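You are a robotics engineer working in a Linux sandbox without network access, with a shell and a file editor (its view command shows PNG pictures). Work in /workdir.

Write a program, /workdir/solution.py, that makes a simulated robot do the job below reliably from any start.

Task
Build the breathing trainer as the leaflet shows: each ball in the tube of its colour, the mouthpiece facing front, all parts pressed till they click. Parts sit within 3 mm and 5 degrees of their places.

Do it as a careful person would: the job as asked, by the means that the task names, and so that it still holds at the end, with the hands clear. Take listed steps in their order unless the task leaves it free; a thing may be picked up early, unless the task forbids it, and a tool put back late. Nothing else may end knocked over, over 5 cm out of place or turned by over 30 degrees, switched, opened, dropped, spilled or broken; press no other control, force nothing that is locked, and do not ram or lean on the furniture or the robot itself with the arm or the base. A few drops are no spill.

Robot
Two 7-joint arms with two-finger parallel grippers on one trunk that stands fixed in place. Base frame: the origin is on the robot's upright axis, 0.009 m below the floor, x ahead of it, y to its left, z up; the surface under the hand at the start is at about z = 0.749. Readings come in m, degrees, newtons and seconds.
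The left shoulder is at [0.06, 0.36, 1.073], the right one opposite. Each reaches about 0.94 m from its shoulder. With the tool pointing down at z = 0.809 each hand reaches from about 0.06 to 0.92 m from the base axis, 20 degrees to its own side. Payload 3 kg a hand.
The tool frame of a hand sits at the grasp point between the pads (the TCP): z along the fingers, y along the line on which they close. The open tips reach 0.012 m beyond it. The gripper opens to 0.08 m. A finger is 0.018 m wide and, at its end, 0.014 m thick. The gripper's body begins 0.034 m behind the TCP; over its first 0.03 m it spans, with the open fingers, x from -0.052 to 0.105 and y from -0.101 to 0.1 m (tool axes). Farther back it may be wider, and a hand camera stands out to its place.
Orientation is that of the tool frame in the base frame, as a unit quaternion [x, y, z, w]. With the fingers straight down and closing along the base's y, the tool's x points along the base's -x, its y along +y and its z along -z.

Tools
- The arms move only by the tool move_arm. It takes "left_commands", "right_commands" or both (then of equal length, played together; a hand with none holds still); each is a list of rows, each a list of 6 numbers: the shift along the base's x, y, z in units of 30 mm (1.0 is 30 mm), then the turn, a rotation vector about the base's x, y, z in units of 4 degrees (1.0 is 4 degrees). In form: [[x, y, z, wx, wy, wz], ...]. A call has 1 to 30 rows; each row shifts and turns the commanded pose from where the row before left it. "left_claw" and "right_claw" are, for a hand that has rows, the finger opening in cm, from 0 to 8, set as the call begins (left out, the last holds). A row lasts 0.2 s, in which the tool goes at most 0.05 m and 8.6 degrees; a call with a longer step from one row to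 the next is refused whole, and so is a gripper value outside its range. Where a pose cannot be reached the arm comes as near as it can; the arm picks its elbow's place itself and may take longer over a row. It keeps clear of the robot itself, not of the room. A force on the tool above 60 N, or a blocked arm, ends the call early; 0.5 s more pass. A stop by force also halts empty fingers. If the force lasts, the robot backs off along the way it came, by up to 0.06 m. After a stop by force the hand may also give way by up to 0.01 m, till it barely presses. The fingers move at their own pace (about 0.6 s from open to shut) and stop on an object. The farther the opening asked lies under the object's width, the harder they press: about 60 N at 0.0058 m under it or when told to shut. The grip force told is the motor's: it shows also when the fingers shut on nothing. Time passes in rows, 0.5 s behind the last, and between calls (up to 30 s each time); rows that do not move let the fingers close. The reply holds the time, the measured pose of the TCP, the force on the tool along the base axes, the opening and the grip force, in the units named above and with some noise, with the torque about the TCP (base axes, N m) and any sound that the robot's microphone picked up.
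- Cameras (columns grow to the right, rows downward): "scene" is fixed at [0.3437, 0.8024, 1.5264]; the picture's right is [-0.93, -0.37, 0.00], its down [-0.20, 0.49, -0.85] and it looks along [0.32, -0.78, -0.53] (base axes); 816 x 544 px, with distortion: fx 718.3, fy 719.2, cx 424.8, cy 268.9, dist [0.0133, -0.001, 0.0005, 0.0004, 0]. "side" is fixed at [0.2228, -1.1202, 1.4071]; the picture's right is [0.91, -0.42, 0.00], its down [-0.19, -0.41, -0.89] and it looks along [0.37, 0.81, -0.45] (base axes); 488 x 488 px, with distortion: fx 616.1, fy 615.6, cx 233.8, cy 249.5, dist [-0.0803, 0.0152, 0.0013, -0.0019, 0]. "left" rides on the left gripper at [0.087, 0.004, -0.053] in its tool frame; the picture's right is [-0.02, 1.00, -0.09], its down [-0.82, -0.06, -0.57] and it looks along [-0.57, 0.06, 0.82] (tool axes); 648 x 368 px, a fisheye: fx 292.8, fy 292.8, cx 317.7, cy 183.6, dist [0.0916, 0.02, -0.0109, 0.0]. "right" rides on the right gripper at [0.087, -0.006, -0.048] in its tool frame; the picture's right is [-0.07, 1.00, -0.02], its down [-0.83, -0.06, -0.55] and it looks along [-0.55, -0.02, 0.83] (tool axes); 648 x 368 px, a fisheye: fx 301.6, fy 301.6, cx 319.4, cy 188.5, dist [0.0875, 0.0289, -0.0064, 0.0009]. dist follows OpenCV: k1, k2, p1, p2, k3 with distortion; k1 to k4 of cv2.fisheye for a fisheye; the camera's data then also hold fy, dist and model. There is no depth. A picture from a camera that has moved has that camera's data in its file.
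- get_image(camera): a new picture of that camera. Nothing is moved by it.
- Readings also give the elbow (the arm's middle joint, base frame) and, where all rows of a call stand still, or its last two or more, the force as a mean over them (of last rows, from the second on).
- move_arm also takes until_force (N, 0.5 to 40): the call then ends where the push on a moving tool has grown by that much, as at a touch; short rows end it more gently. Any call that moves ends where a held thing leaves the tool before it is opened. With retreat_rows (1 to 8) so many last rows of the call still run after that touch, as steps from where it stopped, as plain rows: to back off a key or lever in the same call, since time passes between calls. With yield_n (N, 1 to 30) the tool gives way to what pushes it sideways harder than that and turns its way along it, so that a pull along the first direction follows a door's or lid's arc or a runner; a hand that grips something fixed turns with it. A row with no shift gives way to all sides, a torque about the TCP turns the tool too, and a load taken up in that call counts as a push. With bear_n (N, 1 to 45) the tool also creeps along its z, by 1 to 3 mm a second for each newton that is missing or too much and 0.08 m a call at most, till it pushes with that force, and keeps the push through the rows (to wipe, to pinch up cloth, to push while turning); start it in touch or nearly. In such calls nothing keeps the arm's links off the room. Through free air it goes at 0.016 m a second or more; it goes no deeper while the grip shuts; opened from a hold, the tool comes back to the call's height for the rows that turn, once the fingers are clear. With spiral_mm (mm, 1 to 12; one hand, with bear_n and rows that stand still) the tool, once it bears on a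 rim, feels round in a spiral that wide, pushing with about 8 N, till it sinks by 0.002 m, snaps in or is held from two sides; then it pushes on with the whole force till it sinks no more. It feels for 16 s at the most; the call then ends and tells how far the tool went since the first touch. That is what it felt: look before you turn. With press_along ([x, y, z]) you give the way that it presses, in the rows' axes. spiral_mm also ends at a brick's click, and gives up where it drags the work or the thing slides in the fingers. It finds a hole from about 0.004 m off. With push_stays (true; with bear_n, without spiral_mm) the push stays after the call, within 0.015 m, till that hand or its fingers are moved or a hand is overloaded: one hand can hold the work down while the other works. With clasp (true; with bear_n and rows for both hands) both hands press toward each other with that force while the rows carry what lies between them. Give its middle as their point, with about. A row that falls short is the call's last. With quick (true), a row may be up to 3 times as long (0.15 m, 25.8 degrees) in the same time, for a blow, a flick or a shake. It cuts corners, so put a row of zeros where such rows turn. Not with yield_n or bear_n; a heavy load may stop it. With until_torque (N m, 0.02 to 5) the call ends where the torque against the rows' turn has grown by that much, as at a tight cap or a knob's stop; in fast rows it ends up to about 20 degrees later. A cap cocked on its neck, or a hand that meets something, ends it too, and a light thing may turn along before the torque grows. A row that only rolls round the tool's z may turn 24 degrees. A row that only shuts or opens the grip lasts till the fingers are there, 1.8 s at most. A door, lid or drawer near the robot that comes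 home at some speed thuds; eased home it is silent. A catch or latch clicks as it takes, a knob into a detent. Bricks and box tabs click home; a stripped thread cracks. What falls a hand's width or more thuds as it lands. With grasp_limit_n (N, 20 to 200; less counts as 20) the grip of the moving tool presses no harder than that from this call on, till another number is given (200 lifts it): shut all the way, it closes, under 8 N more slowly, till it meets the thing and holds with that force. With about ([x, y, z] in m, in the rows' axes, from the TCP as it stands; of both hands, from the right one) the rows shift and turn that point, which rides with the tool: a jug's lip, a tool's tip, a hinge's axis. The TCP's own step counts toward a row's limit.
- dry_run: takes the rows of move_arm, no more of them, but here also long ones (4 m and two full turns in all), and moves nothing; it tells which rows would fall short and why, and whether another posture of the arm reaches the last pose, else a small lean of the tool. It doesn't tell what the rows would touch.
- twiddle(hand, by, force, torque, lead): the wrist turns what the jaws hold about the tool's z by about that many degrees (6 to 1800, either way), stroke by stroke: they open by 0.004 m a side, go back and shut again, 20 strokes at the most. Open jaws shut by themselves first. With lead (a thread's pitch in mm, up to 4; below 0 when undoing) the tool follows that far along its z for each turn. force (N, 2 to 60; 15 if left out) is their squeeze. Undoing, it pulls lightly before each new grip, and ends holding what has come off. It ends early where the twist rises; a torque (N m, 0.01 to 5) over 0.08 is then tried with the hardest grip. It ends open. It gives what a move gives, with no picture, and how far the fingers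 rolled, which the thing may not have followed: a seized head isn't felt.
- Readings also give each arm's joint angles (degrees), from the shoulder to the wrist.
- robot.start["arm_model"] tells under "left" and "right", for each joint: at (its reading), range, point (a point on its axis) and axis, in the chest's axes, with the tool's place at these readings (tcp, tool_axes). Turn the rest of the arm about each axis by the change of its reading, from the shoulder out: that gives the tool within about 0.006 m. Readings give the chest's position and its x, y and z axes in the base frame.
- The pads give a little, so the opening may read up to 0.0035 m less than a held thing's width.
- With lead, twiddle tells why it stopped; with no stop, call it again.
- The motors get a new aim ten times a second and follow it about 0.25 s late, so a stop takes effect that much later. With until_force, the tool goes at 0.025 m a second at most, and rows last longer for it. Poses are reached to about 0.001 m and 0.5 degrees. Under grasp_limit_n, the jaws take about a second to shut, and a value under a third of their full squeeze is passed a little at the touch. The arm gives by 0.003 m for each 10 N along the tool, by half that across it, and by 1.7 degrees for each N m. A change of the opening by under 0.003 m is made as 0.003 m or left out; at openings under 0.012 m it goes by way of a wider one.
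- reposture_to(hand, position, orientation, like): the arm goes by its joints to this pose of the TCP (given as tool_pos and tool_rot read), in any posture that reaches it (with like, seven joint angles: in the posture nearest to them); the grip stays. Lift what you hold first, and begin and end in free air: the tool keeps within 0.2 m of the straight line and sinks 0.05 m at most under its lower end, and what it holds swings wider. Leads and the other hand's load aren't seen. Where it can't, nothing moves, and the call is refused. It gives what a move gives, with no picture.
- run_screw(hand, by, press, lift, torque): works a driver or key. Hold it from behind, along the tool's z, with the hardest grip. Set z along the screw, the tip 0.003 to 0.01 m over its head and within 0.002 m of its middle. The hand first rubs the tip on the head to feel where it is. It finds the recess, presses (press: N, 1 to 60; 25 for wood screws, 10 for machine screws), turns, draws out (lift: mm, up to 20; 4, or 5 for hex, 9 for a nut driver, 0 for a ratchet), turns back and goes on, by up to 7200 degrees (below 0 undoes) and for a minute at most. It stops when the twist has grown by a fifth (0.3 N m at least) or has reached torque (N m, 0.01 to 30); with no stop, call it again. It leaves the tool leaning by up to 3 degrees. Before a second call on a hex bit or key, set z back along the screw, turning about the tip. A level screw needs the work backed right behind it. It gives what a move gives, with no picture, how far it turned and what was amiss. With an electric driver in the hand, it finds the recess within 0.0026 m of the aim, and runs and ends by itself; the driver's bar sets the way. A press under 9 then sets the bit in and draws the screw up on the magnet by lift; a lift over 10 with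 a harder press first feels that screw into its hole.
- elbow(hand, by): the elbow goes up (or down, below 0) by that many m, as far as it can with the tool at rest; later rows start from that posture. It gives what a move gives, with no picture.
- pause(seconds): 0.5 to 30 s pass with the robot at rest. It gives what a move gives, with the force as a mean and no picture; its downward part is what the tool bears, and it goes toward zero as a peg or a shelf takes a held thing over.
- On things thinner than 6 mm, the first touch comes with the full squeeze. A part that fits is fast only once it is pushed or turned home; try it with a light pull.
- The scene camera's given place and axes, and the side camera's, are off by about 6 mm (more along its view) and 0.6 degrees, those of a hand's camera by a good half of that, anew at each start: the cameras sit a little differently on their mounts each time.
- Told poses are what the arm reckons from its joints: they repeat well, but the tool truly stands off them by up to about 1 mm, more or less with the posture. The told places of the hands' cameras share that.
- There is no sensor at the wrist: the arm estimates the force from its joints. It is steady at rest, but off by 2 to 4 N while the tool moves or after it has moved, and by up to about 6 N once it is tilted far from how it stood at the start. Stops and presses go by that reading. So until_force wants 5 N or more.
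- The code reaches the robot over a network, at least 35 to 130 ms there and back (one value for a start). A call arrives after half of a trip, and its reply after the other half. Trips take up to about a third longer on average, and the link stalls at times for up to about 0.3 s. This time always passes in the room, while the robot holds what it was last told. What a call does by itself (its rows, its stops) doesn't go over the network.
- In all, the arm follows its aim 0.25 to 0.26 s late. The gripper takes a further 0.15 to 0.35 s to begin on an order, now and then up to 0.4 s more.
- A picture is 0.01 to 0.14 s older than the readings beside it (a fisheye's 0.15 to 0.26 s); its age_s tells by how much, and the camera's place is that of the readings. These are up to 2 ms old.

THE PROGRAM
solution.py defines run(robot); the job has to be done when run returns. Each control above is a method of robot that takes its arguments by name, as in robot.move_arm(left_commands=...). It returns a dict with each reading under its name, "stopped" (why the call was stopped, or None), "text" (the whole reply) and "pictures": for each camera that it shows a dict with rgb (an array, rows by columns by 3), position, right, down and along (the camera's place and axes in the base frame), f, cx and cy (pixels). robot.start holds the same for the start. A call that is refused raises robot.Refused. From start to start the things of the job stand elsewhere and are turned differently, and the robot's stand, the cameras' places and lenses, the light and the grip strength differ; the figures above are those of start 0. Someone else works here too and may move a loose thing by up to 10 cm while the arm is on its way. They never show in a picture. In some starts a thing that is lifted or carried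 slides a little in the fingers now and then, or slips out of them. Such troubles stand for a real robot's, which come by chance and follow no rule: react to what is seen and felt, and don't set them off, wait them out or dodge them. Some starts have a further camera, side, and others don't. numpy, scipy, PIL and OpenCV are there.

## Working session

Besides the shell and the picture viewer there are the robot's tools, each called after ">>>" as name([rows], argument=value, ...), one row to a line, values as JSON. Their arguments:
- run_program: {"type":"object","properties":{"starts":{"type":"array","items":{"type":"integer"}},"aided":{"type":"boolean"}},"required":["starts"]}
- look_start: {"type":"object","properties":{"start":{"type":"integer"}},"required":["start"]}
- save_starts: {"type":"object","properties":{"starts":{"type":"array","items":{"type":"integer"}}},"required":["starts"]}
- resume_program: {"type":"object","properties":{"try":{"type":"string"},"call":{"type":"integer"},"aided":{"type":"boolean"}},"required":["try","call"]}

Start 0 reads:
time: 0.0
left_tool_pos: [0.5527, 0.1266, 1.0792]
left_tool_rot: [0.0, 1.0, 0.0, 0.0]
left_ft_force: [0.0, 0.0, 0.0]
left_ft_torque: [0.0, 0.0, 0.0]
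left_grip_width: 0.0801
left_grasp_force: 0.0
left_joint angles: [20.5, -0.7, 4.9, 118.2, 0.1, 62.6, 25.3]
left_elbow: [0.1311, 0.3259, 1.39]
right_tool_pos: [0.5438, -0.3945, 1.0527]
right_tool_rot: [0.0, 1.0, 0.0, 0.0]
right_ft_force: [0.0, 0.0, 0.0]
right_ft_torque: [0.0, 0.0, 0.0]
right_grip_width: 0.0801
right_grasp_force: 0.1
right_joint angles: [-4.4, -9.5, 0.4, 132.2, 0.0, 57.2, -4.1]
right_elbow: [0.089, -0.362, 1.398]
chest position: [0.0001, 0.0002, 1.073]
chest axes: [[1.0, -0.0002, 0.0], [0.0002, 1.0, 0.0], [0.0, 0.0, 1.0]]
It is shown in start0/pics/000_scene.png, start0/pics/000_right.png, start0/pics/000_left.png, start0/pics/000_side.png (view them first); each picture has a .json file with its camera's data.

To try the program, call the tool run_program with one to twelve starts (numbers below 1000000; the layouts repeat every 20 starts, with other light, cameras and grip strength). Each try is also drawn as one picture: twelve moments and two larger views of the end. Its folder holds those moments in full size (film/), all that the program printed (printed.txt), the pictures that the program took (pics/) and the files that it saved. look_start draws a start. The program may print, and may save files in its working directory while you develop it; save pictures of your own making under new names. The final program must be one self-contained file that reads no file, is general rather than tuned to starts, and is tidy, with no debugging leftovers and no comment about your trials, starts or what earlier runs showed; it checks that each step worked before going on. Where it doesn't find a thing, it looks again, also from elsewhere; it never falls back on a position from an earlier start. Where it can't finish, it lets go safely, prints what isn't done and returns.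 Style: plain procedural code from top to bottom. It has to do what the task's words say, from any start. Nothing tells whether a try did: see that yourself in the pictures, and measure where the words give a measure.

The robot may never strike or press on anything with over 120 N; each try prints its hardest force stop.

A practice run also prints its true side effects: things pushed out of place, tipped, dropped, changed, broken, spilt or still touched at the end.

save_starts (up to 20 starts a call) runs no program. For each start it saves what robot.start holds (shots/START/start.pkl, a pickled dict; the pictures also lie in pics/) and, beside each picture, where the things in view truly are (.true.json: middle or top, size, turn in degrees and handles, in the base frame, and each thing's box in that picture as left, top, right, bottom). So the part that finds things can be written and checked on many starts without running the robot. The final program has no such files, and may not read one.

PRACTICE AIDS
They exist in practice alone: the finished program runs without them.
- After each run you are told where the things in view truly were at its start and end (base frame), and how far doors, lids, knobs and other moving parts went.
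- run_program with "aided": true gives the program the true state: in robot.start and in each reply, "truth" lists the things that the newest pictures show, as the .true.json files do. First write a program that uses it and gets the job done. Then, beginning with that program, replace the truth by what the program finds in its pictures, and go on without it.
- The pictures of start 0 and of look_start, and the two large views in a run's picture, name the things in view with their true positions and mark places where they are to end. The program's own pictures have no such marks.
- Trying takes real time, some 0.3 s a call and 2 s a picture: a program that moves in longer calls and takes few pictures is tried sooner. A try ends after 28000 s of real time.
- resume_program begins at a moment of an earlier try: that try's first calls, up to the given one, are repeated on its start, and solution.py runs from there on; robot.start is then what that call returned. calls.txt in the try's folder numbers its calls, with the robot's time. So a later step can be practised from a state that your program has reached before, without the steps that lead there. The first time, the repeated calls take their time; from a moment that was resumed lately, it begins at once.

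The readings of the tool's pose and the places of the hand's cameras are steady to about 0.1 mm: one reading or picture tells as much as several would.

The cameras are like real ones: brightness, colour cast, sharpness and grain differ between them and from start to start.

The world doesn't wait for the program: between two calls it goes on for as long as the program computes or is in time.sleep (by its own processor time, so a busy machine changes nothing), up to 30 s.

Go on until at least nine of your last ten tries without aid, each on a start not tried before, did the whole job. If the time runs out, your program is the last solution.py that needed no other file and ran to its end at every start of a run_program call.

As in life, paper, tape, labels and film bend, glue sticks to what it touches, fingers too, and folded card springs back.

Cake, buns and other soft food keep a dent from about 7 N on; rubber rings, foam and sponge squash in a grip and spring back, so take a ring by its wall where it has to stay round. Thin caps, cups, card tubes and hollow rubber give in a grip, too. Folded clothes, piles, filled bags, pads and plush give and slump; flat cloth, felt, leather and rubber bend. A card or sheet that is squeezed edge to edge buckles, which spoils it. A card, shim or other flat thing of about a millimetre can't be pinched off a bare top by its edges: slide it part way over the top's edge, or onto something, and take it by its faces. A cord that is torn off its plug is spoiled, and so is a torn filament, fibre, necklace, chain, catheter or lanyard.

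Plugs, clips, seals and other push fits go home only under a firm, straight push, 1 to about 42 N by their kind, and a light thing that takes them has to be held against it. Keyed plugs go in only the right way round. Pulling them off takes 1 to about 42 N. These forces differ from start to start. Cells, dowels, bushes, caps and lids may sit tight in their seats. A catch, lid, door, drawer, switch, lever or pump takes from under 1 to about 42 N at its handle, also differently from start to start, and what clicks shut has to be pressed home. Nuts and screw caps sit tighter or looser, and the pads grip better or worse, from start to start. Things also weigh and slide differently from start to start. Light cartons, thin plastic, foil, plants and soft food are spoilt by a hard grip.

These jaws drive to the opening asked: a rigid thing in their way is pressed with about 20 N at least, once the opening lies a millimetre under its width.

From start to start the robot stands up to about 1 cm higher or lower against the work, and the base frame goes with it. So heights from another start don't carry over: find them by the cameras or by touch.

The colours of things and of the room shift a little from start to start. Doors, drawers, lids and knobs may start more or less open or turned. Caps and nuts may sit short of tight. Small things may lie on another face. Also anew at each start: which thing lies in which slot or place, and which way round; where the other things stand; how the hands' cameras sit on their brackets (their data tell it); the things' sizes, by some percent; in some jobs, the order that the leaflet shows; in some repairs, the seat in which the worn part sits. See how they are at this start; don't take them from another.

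```bash
cd /workdir; ls -laR . | head -50; for f in start0/pics/*.json; do echo $f; cat $f; echo; done; nproc; free -g
```

```text
.:
total 16
drwxr-xr-x  4 agent agent 4096 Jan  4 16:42 .
drwxr-xr-x 22 root  root  4096 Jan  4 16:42 ..
drwxr-xr-x  2 agent agent 4096 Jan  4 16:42 pics
drwxr-xr-x  3 agent agent 4096 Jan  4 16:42 start0

./pics:
total 8
drwxr-xr-x 2 agent agent 4096 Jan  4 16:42 .
drwxr-xr-x 4 agent agent 4096 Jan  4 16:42 ..

./start0:
total 12
drwxr-xr-x 3 agent agent 4096 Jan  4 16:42 .
drwxr-xr-x 4 agent agent 4096 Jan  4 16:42 ..
drwxr-xr-x 2 agent agent 4096 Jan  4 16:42 pics

./start0/pics:
total 1676
drwxr-xr-x 2 agent agent   4096 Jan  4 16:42 .
drwxr-xr-x 3 agent agent   4096 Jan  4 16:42 ..
-rw-r--r-- 1 agent agent    269 Jan  1  1970 000_left.json
-rw-r--r-- 1 agent agent 362947 Jan  1  1970 000_left.png
-rw-r--r-- 1 agent agent    276 Jan  1  1970 000_right.json
-rw-r--r-- 1 agent agent 330236 Jan  1  1970 000_right.png
-rw-r--r-- 1 agent agent    276 Jan  1  1970 000_scene.json
-rw-r--r-- 1 agent agent 630768 Jan  1  1970 000_scene.png
-rw-r--r-- 1 agent agent    277 Jan  1  1970 000_side.json
-rw-r--r-- 1 agent agent 361178 Jan  1  1970 000_side.png
start0/pics/000_left.json
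{"position": [0.4663, 0.1317, 1.1317], "right": [0.0154, 0.9962, 0.0856], "down": [0.8205, -0.0615, 0.5682], "along": [0.5714, 0.0615, -0.8184], "f": 292.8, "cx": 317.7, "cy": 183.6, "fy": 292.8, "dist": [0.0916, 0.02, -0.0109, 0.0], "model": "fisheye", "age_s": 0.208}
start0/pics/000_right.json
{"position": [0.4559, -0.4009, 1.1013], "right": [0.0647, 0.9978, 0.0169], "down": [0.8305, -0.0632, 0.5533], "along": [0.5532, -0.0217, -0.8328], "f": 301.6, "cx": 319.4, "cy": 188.5, "fy": 301.6, "dist": [0.0875, 0.0289, -0.0064, 0.0009], "model": "fisheye", "age_s": 0.191}
start0/pics/000_scene.json
{"position": [0.3437, 0.8024, 1.5264], "right": [-0.9272, -0.3747, 0.0], "down": [-0.1999, 0.4946, -0.8459], "along": [0.3169, -0.7842, -0.5334], "f": 718.3, "cx": 424.8, "cy": 268.9, "fy": 719.2, "dist": [0.0133, -0.001, 0.0005, 0.0004, 0], "model": "radial", "age_s": 0.093}
start0/pics/000_side.json
{"position": [0.2228, -1.1202, 1.4071], "right": [0.9094, -0.416, 0.0], "down": [-0.1883, -0.4117, -0.8916], "along": [0.3709, 0.8108, -0.4527], "f": 616.1, "cx": 233.8, "cy": 249.5, "fy": 615.6, "dist": [-0.0803, 0.0152, 0.0013, -0.0019, 0], "model": "radial", "age_s": 0.088}
2
               total        used        free      shared  buff/cache   available
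Mem:               3           0           3           0           0           3
Swap:              0           0           0
```

View /workdir/start0/pics/000_scene.png

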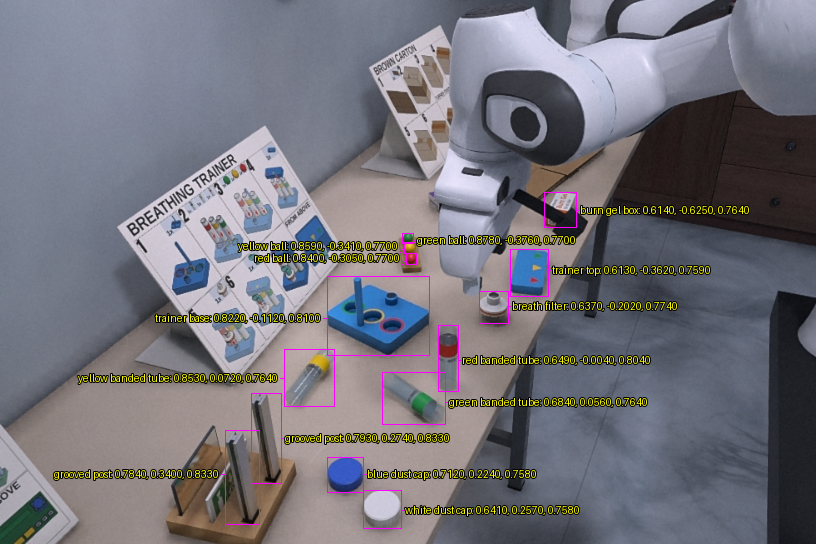

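View /workdir/start0/pics/000_right.png

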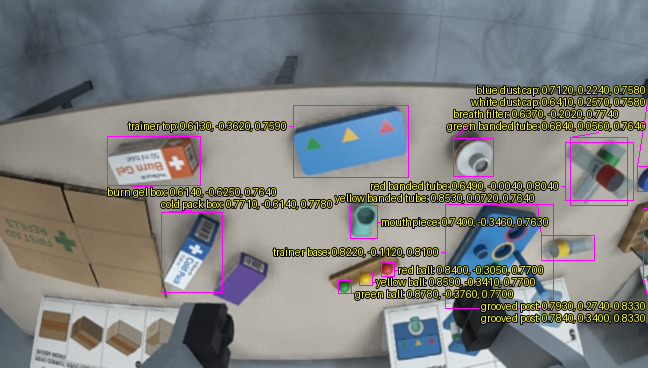

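View /workdir/start0/pics/000_left.png

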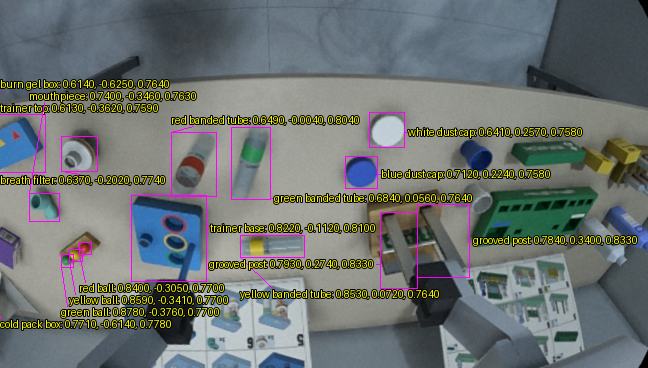

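View /workdir/start0/pics/000_side.png

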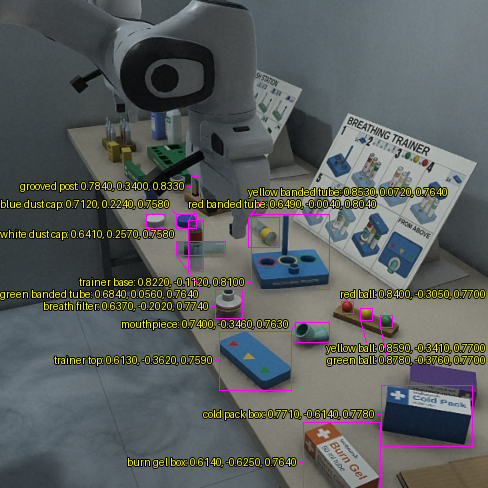

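>>> save_starts(starts=[0,1,2,3,4,5,6,7,8,9,10,11,12,13,14,15,16,17,18,19])

```text
shots/0: start.pkl, pics/000_scene.true.json, pics/000_right.true.json, pics/000_left.true.json, pics/000_side.true.json
shots/1: start.pkl, pics/000_scene.true.json, pics/000_right.true.json, pics/000_left.true.json, pics/000_side.true.json
shots/2: start.pkl, 
shots/3: start.pkl, pics/000_scene.true.json, pics/000_right.true.json, pics/000_left.true.json, pics/000_side.true.json
shots/4: start.pkl, pics/000_scene.true.json, pics/000_right.true.json, pics/000_left.true.json, pics/000_side.true.json
shots/5: start.pkl, pics/000_scene.true.json, pics/000_right.true.json, pics/000_left.true.json, pics/000_side.true.json
shots/6: start.pkl, pics/000_scene.true.json, pics/000_right.true.json, pics/000_left.true.json, pics/000_side.true.json
shots/7: start.pkl, pics/000_scene.true.json, pics/000_right.true.json, pics/000_left.true.json, pics/000_side.true.json
shots/8: start.pkl, pics/000_scene.true.json, pics/000_right.true.json, pics/000_left.true.json, pics/000_side.true.json
shots/9: start.pkl, pics/000_scene.true.json, pics/000_right.true.json, pics/000_left.true.json, pics/000_side.true.json
shots/10: start.pkl, pics/000_scene.true.json, pics/000_right.true.json, pics/000_left.true.json, pics/000_side.true.json
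shots/11: start.pkl, pics/000_scene.true.json, pics/000_right.true.json, pics/000_left.true.json, pics/000_side.true.json
shots/12: start.pkl, pics/000_scene.true.json, pics/000_right.true.json, pics/000_left.true.json, pics/000_side.true.json
shots/13: start.pkl, pics/000_scene.true.json, pics/000_right.true.json, pics/000_left.true.json, pics/000_side.true.json
shots/14: start.pkl, pics/000_scene.true.json, pics/000_right.true.json, pics/000_left.true.json, pics/000_side.true.json
shots/15: start.pkl, pics/000_scene.true.json, pics/000_right.true.json, pics/000_left.true.json, pics/000_side.true.json
shots/16: start.pkl, pics/000_scene.true.json, pics/000_right.true.json, pics/000_left.true.json, pics/000_side.true.json
shots/17: start.pkl, pics/000_scene.true.json, pics/000_right.true.json, pics/000_left.true.json, pics/000_side.true.json
shots/18: start.pkl, pics/000_scene.true.json, pics/000_right.true.json, pics/000_left.true.json, pics/000_side.true.json
shots/19: start.pkl, pics/000_scene.true.json, pics/000_right.true.json, pics/000_left.true.json, pics/000_side.true.json
```

```bash
cd /workdir; ls; python3 -c "import cv2, scipy, numpy, sys; print(cv2.__version__, scipy.__version__, numpy.__version__, sys.version)"; pip list 2>/dev/null
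```

```text
pics
shots
start0
4.12.0 1.16.1 2.3.5 3.13.15 (main, Aug  5 2026, 12:25:43) [GCC 15.3.0]
```

```bash
cd /workdir; ls shots/0 shots/0/pics shots/2 shots/2/pics; cat shots/0/pics/000_scene.true.json; echo; cat shots/0/pics/000_right.true.json; python3 -c "
import pickle
d=pickle.load(open('shots/0/start.pkl','rb'))
for k,v in d.items():
    if k!='pictures': print(k,v)
for k,v in d['pictures'].items(): print(k,{a:(b if a!='rgb' else b.shape) for a,b in v.items()})
"
```

```text
shots/0:
pics
start.pkl

shots/0/pics:
000_left.json
000_left.png
000_left.true.json
000_right.json
000_right.png
000_right.true.json
000_scene.json
000_scene.png
000_scene.true.json
000_side.json
000_side.png
000_side.true.json

shots/2:
pics
start.pkl

shots/2/pics:
000_left.json
000_left.png
000_right.json
000_right.png
000_scene.json
000_scene.png
000_side.json
000_side.png
{"time_s": 0.0, "things": [{"name": "trainer base", "centre": [0.822, -0.112, 0.81], "size": [0.147, 0.118, 0.121], "yaw": -15.0, "tilt": 0, "foot_top_z": [0.749, 0.87], "box": [327, 276, 429, 355]}, {"name": "red ball", "centre": [0.84, -0.305, 0.77], "size": [0.022, 0.022, 0.022], "yaw": 162.0, "tilt": 0, "foot_top_z": [0.759, 0.781], "box": [406, 253, 416, 264]}, {"name": "yellow ball", "centre": [0.859, -0.341, 0.77], "size": [0.022, 0.022, 0.022], "yaw": 35.0, "tilt": 0, "foot_top_z": [0.759, 0.781], "box": [404, 242, 415, 253]}, {"name": "green ball", "centre": [0.878, -0.376, 0.77], "size": [0.022, 0.022, 0.022], "yaw": -7.0, "tilt": 0, "foot_top_z": [0.759, 0.781], "box": [402, 233, 413, 243]}, {"name": "red banded tube", "centre": [0.649, -0.004, 0.804], "size": [0.03, 0.03, 0.11], "yaw": -111.0, "tilt": 0, "foot_top_z": [0.749, 0.859], "box": [438, 325, 458, 391]}, {"name": "yellow banded tube", "centre":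 [0.853, 0.072, 0.764], "size": [0.03, 0.03, 0.11], "yaw": 91.0, "tilt": 90, "foot_top_z": [0.749, 0.78], "box": [284, 349, 334, 406]}, {"name": "green banded tube", "centre": [0.684, 0.056, 0.764], "size": [0.03, 0.03, 0.11], "yaw": -23.0, "tilt": 90, "foot_top_z": [0.749, 0.78], "box": [382, 372, 445, 424]}, {"name": "trainer top", "centre": [0.613, -0.362, 0.759], "size": [0.134, 0.061, 0.019], "yaw": -80.0, "tilt": 0, "foot_top_z": [0.749, 0.768], "box": [510, 249, 548, 296]}, {"name": "breath filter", "centre": [0.637, -0.202, 0.774], "size": [0.05, 0.05, 0.05], "yaw": 93.0, "tilt": 0, "foot_top_z": [0.749, 0.8], "box": [479, 291, 508, 323]}, {"name": "mouthpiece", "centre": [0.74, -0.346, 0.763], "size": [0.031, 0.049, 0.054], "yaw": -98.0, "tilt": 142, "foot_top_z": [0.725, 0.801]}, {"name": "white dust cap", "centre": [0.641, 0.257, 0.758], "size": [0.049, 0.049, 0.017], "yaw": -70.0, "tilt": 0, "foot_top_z": [0.749, 0.766], "box": [363, 490, 401, 528]}, {"name": "blue dust cap", "centre": [0.712, 0.224, 0.758], "size": [0.049, 0.049, 0.017], "yaw": -44.0, "tilt": 0, "foot_top_z": [0.749, 0.766], "box": [327, 457, 363, 492]}, {"name": "burn gel box", "centre": [0.614, -0.625, 0.764], "size": [0.115, 0.044, 0.03], "yaw": -89.0, "tilt": 0, "foot_top_z": [0.749, 0.779], "box": [544, 192, 576, 227]}, {"name": "grooved post", "centre": [0.793, 0.274, 0.833], "size": [0.019, 0.013, 0.157], "yaw": -82.0, "tilt": 0, "foot_top_z": [0.755, 0.912], "box": [251, 393, 281, 483]}, {"name": "grooved post", "centre": [0.784, 0.34, 0.833], "size": [0.019, 0.013, 0.157], "yaw": -82.0, "tilt": 0, "foot_top_z": [0.755, 0.912], "box": [225, 430, 259, 524]}, {"name": "cold pack box", "centre": [0.771, -0.614, 0.778], "size": [0.12, 0.057, 0.036], "yaw": -40.0, "tilt": 90, "foot_top_z":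 [0.749, 0.806]}]}
{"time_s": 0.0, "things": [{"name": "trainer base", "centre": [0.822, -0.112, 0.81], "size": [0.147, 0.118, 0.121], "yaw": -15.0, "tilt": 0, "foot_top_z": [0.749, 0.87], "box": [445, 204, 553, 308]}, {"name": "red ball", "centre": [0.84, -0.305, 0.77], "size": [0.022, 0.022, 0.022], "yaw": 162.0, "tilt": 0, "foot_top_z": [0.759, 0.781], "box": [381, 262, 394, 276]}, {"name": "yellow ball", "centre": [0.859, -0.341, 0.77], "size": [0.022, 0.022, 0.022], "yaw": 35.0, "tilt": 0, "foot_top_z": [0.759, 0.781], "box": [359, 271, 372, 285]}, {"name": "green ball", "centre": [0.878, -0.376, 0.77], "size": [0.022, 0.022, 0.022], "yaw": -7.0, "tilt": 0, "foot_top_z": [0.759, 0.781], "box": [338, 280, 351, 293]}, {"name": "red banded tube", "centre": [0.649, -0.004, 0.804], "size": [0.03, 0.03, 0.11], "yaw": -111.0, "tilt": 0, "foot_top_z": [0.749, 0.859], "box": [565, 142, 633, 200]}, {"name": "yellow banded tube", "centre": [0.853, 0.072, 0.764], "size": [0.03, 0.03, 0.11], "yaw": 91.0, "tilt": 90, "foot_top_z": [0.749, 0.78], "box": [541, 235, 594, 260]}, {"name": "green banded tube", "centre": [0.684, 0.056, 0.764], "size": [0.03, 0.03, 0.11], "yaw": -23.0, "tilt": 90, "foot_top_z": [0.749, 0.78], "box": [570, 137, 627, 205]}, {"name": "trainer top", "centre": [0.613, -0.362, 0.759], "size": [0.134, 0.061, 0.019], "yaw": -80.0, "tilt": 0, "foot_top_z": [0.749, 0.768], "box": [293, 105, 408, 177]}, {"name": "breath filter", "centre": [0.637, -0.202, 0.774], "size": [0.05, 0.05, 0.05], "yaw": 93.0, "tilt": 0, "foot_top_z": [0.749, 0.8], "box": [453, 138, 493, 176]}, {"name": "mouthpiece", "centre": [0.74, -0.346, 0.763], "size": [0.031, 0.049, 0.054], "yaw": -98.0, "tilt": 142, "foot_top_z": [0.725, 0.801], "box": [350, 205, 377, 238]}, {"name": "white dust cap",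 "centre": [0.641, 0.257, 0.758], "size": [0.049, 0.049, 0.017], "yaw": -70.0, "tilt": 0, "foot_top_z": [0.749, 0.766], "box": [661, 130, 688, 160]}, {"name": "blue dust cap", "centre": [0.712, 0.224, 0.758], "size": [0.049, 0.049, 0.017], "yaw": -44.0, "tilt": 0, "foot_top_z": [0.749, 0.766], "box": [637, 166, 662, 191]}, {"name": "burn gel box", "centre": [0.614, -0.625, 0.764], "size": [0.115, 0.044, 0.03], "yaw": -89.0, "tilt": 0, "foot_top_z": [0.749, 0.779], "box": [107, 136, 200, 185]}, {"name": "grooved post", "centre": [0.793, 0.274, 0.833], "size": [0.019, 0.013, 0.157], "yaw": -82.0, "tilt": 0, "foot_top_z": [0.755, 0.912], "box": [643, 208, 711, 277]}, {"name": "grooved post", "centre": [0.784, 0.34, 0.833], "size": [0.019, 0.013, 0.157], "yaw": -82.0, "tilt": 0, "foot_top_z": [0.755, 0.912], "box": [665, 203, 713, 256]}, {"name": "cold pack box", "centre": [0.771, -0.614, 0.778], "size": [0.12, 0.057, 0.036], "yaw": -40.0, "tilt": 90, "foot_top_z": [0.749, 0.806], "box": [161, 212, 222, 292]}]}stopped None
text time: 0.0
left_tool_pos: [0.5527, 0.1266, 1.0792]
left_tool_rot: [0.0, 1.0, 0.0, 0.0]
left_ft_force: [0.0, 0.0, 0.0]
left_ft_torque: [0.0, 0.0, 0.0]
left_grip_width: 0.0801
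left_grasp_force: 0.0
left_joint angles: [20.5, -0.7, 4.9, 118.2, 0.1, 62.6, 25.3]
left_elbow: [0.1311, 0.3259, 1.39]
right_tool_pos: [0.5438, -0.3945, 1.0527]
right_tool_rot: [0.0, 1.0, 0.0, 0.0]
right_ft_force: [0.0, 0.0, 0.0]
right_ft_torque: [0.0, 0.0, 0.0]
right_grip_width: 0.0801
right_grasp_force: 0.1
right_joint angles: [-4.4, -9.5, 0.4, 132.2, 0.0, 57.2, -4.1]
right_elbow: [0.089, -0.362, 1.398]
chest position: [0.0001, 0.0002, 1.073]
chest axes: [[1.0, -0.0002, 0.0], [0.0002, 1.0, 0.0], [0.0, 0.0, 1.0]]
time 0.0
left_tool_pos [0.5527, 0.1266, 1.0792]
left_tool_rot [0.0, 1.0, 0.0, 0.0]
left_ft_force [0.0, 0.0, 0.0]
left_ft_torque [0.0, 0.0, 0.0]
left_grip_width 0.0801
left_grasp_force 0.0
left_joint angles [20.5, -0.7, 4.9, 118.2, 0.1, 62.6, 25.3]
left_elbow [0.1311, 0.3259, 1.39]
right_tool_pos [0.5438, -0.3945, 1.0527]
right_tool_rot [0.0, 1.0, 0.0, 0.0]
right_ft_force [0.0, 0.0, 0.0]
right_ft_torque [0.0, 0.0, 0.0]
right_grip_width 0.0801
right_grasp_force 0.1
right_joint angles [-4.4, -9.5, 0.4, 132.2, 0.0, 57.2, -4.1]
right_elbow [0.089, -0.362, 1.398]
chest position [0.0001, 0.0002, 1.073]
chest axes [[1.0, -0.0002, 0.0], [0.0002, 1.0, 0.0], [0.0, 0.0, 1.0]]
arm_model {'left': {'at': [20.46, -0.72, 4.86, 118.18, 0.06, 62.55, 25.26], 'range': [[-164.0, 164.0], [-99.0, 99.0], [-164.0, 164.0], [6.0, 174.0], [-164.0, 164.0], [-33.0, 179.0], [-209.0, 119.0]], 'point': [[0.06, 0.36, 0.0], [0.06, 0.36, 0.0], [0.0563, 0.3614, 0.316], [0.1308, 0.3261, 0.317], [0.4733, 0.1642, 0.2132], [0.4733, 0.1642, 0.2132], [0.5528, 0.1266, 0.1062]], 'axis': [[0.0, 0.0, -1.0], [0.3496, 0.9369, 0.0], [0.0118, -0.0044, -0.9999], [0.4277, 0.9039, 0.0011], [-0.8023, 0.3791, 0.4611], [0.4272, 0.9042, 0.0001], [0.0001, -0.0002, 1.0]], 'slides': [False, False, False, False, False, False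, False], 'tcp': [0.5528, 0.1267, 0.0062], 'tool_axes': [[-1.0, 0.0005, 0.0001], [0.0005, 1.0, 0.0002], [-0.0001, 0.0002, -1.0]]}, 'right': {'at': [-4.44, -9.46, 0.38, 132.25, 0.05, 57.19, -4.11], 'range': [[-164.0, 164.0], [-99.0, 99.0], [-164.0, 164.0], [6.0, 174.0], [-164.0, 164.0], [-33.0, 179.0], [-209.0, 119.0]], 'point': [[0.06, -0.36, 0.0], [0.06, -0.36, 0.0], [0.0082, -0.356, 0.3117], [0.0894, -0.3617, 0.3253], [0.456, -0.3879, 0.1867], [0.456, -0.3879, 0.1867], [0.5438, -0.3943, 0.0797]], 'axis': [[0.0, 0.0, 1.0], [0.0775, 0.997, 0.0], [-0.1638, 0.0127, 0.9864], [0.0709, 0.9975, -0.0011], [0.8385, -0.0602, -0.5416], [0.0713, 0.9975, -0.0004], [0.0002, -0.0004, -1.0]], 'slides': [False, False, False, False, False, False, False], 'tcp': [0.5438, -0.3943, -0.0203], 'tool_axes': [[-1.0, -0.0004, -0.0002], [-0.0004, 1.0, -0.0004], [0.0002, -0.0004, -1.0]]}}
scene {'position': array([0.3437, 0.8024, 1.5264]), 'right': array([-0.9272, -0.3747,  0.    ]), 'down': array([-0.1999,  0.4946, -0.8459]), 'along': array([ 0.3169, -0.7842, -0.5334]), 'f': 718.3, 'cx': 424.8, 'cy': 268.9, 'fy': 719.2, 'dist': array([ 0.0133, -0.001 ,  0.0005,  0.0004,  0.    ]), 'model': 'radial', 'age_s': 0.093, 'rgb': (544, 816, 3)}
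right {'position': array([ 0.4559, -0.4009,  1.1013]), 'right': array([0.0647, 0.9978, 0.0169]), 'down': array([ 0.8305, -0.0632,  0.5533]), 'along': array([ 0.5532, -0.0217, -0.8328]), 'f': 301.6, 'cx': 319.4, 'cy': 188.5, 'fy': 301.6, 'dist': array([ 0.0875,  0.0289, -0.0064,  0.0009]), 'model': 'fisheye', 'age_s': 0.191, 'rgb': (368, 648, 3)}
left {'position': array([0.4663, 0.1317, 1.1317]), 'right': array([0.0154, 0.9962, 0.0856]), 'down': array([ 0.8205, -0.0615,  0.5682]), 'along': array([ 0.5714,  0.0615, -0.8184]), 'f': 292.8, 'cx': 317.7, 'cy': 183.6, 'fy': 292.8, 'dist': array([ 0.0916,  0.02  , -0.0109,  0.    ]), 'model': 'fisheye', 'age_s': 0.208, 'rgb': (368, 648, 3)}
side {'position': array([ 0.2228, -1.1202,  1.4071]), 'right': array([ 0.9094, -0.416 ,  0.    ]), 'down': array([-0.1883, -0.4117, -0.8916]), 'along': array([ 0.3709,  0.8108, -0.4527]), 'f': 616.1, 'cx': 233.8, 'cy': 249.5, 'fy': 615.6, 'dist': array([-0.0803,  0.0152,  0.0013, -0.0019,  0.    ]), 'model': 'radial', 'age_s': 0.088, 'rgb': (488, 488, 3)}
```

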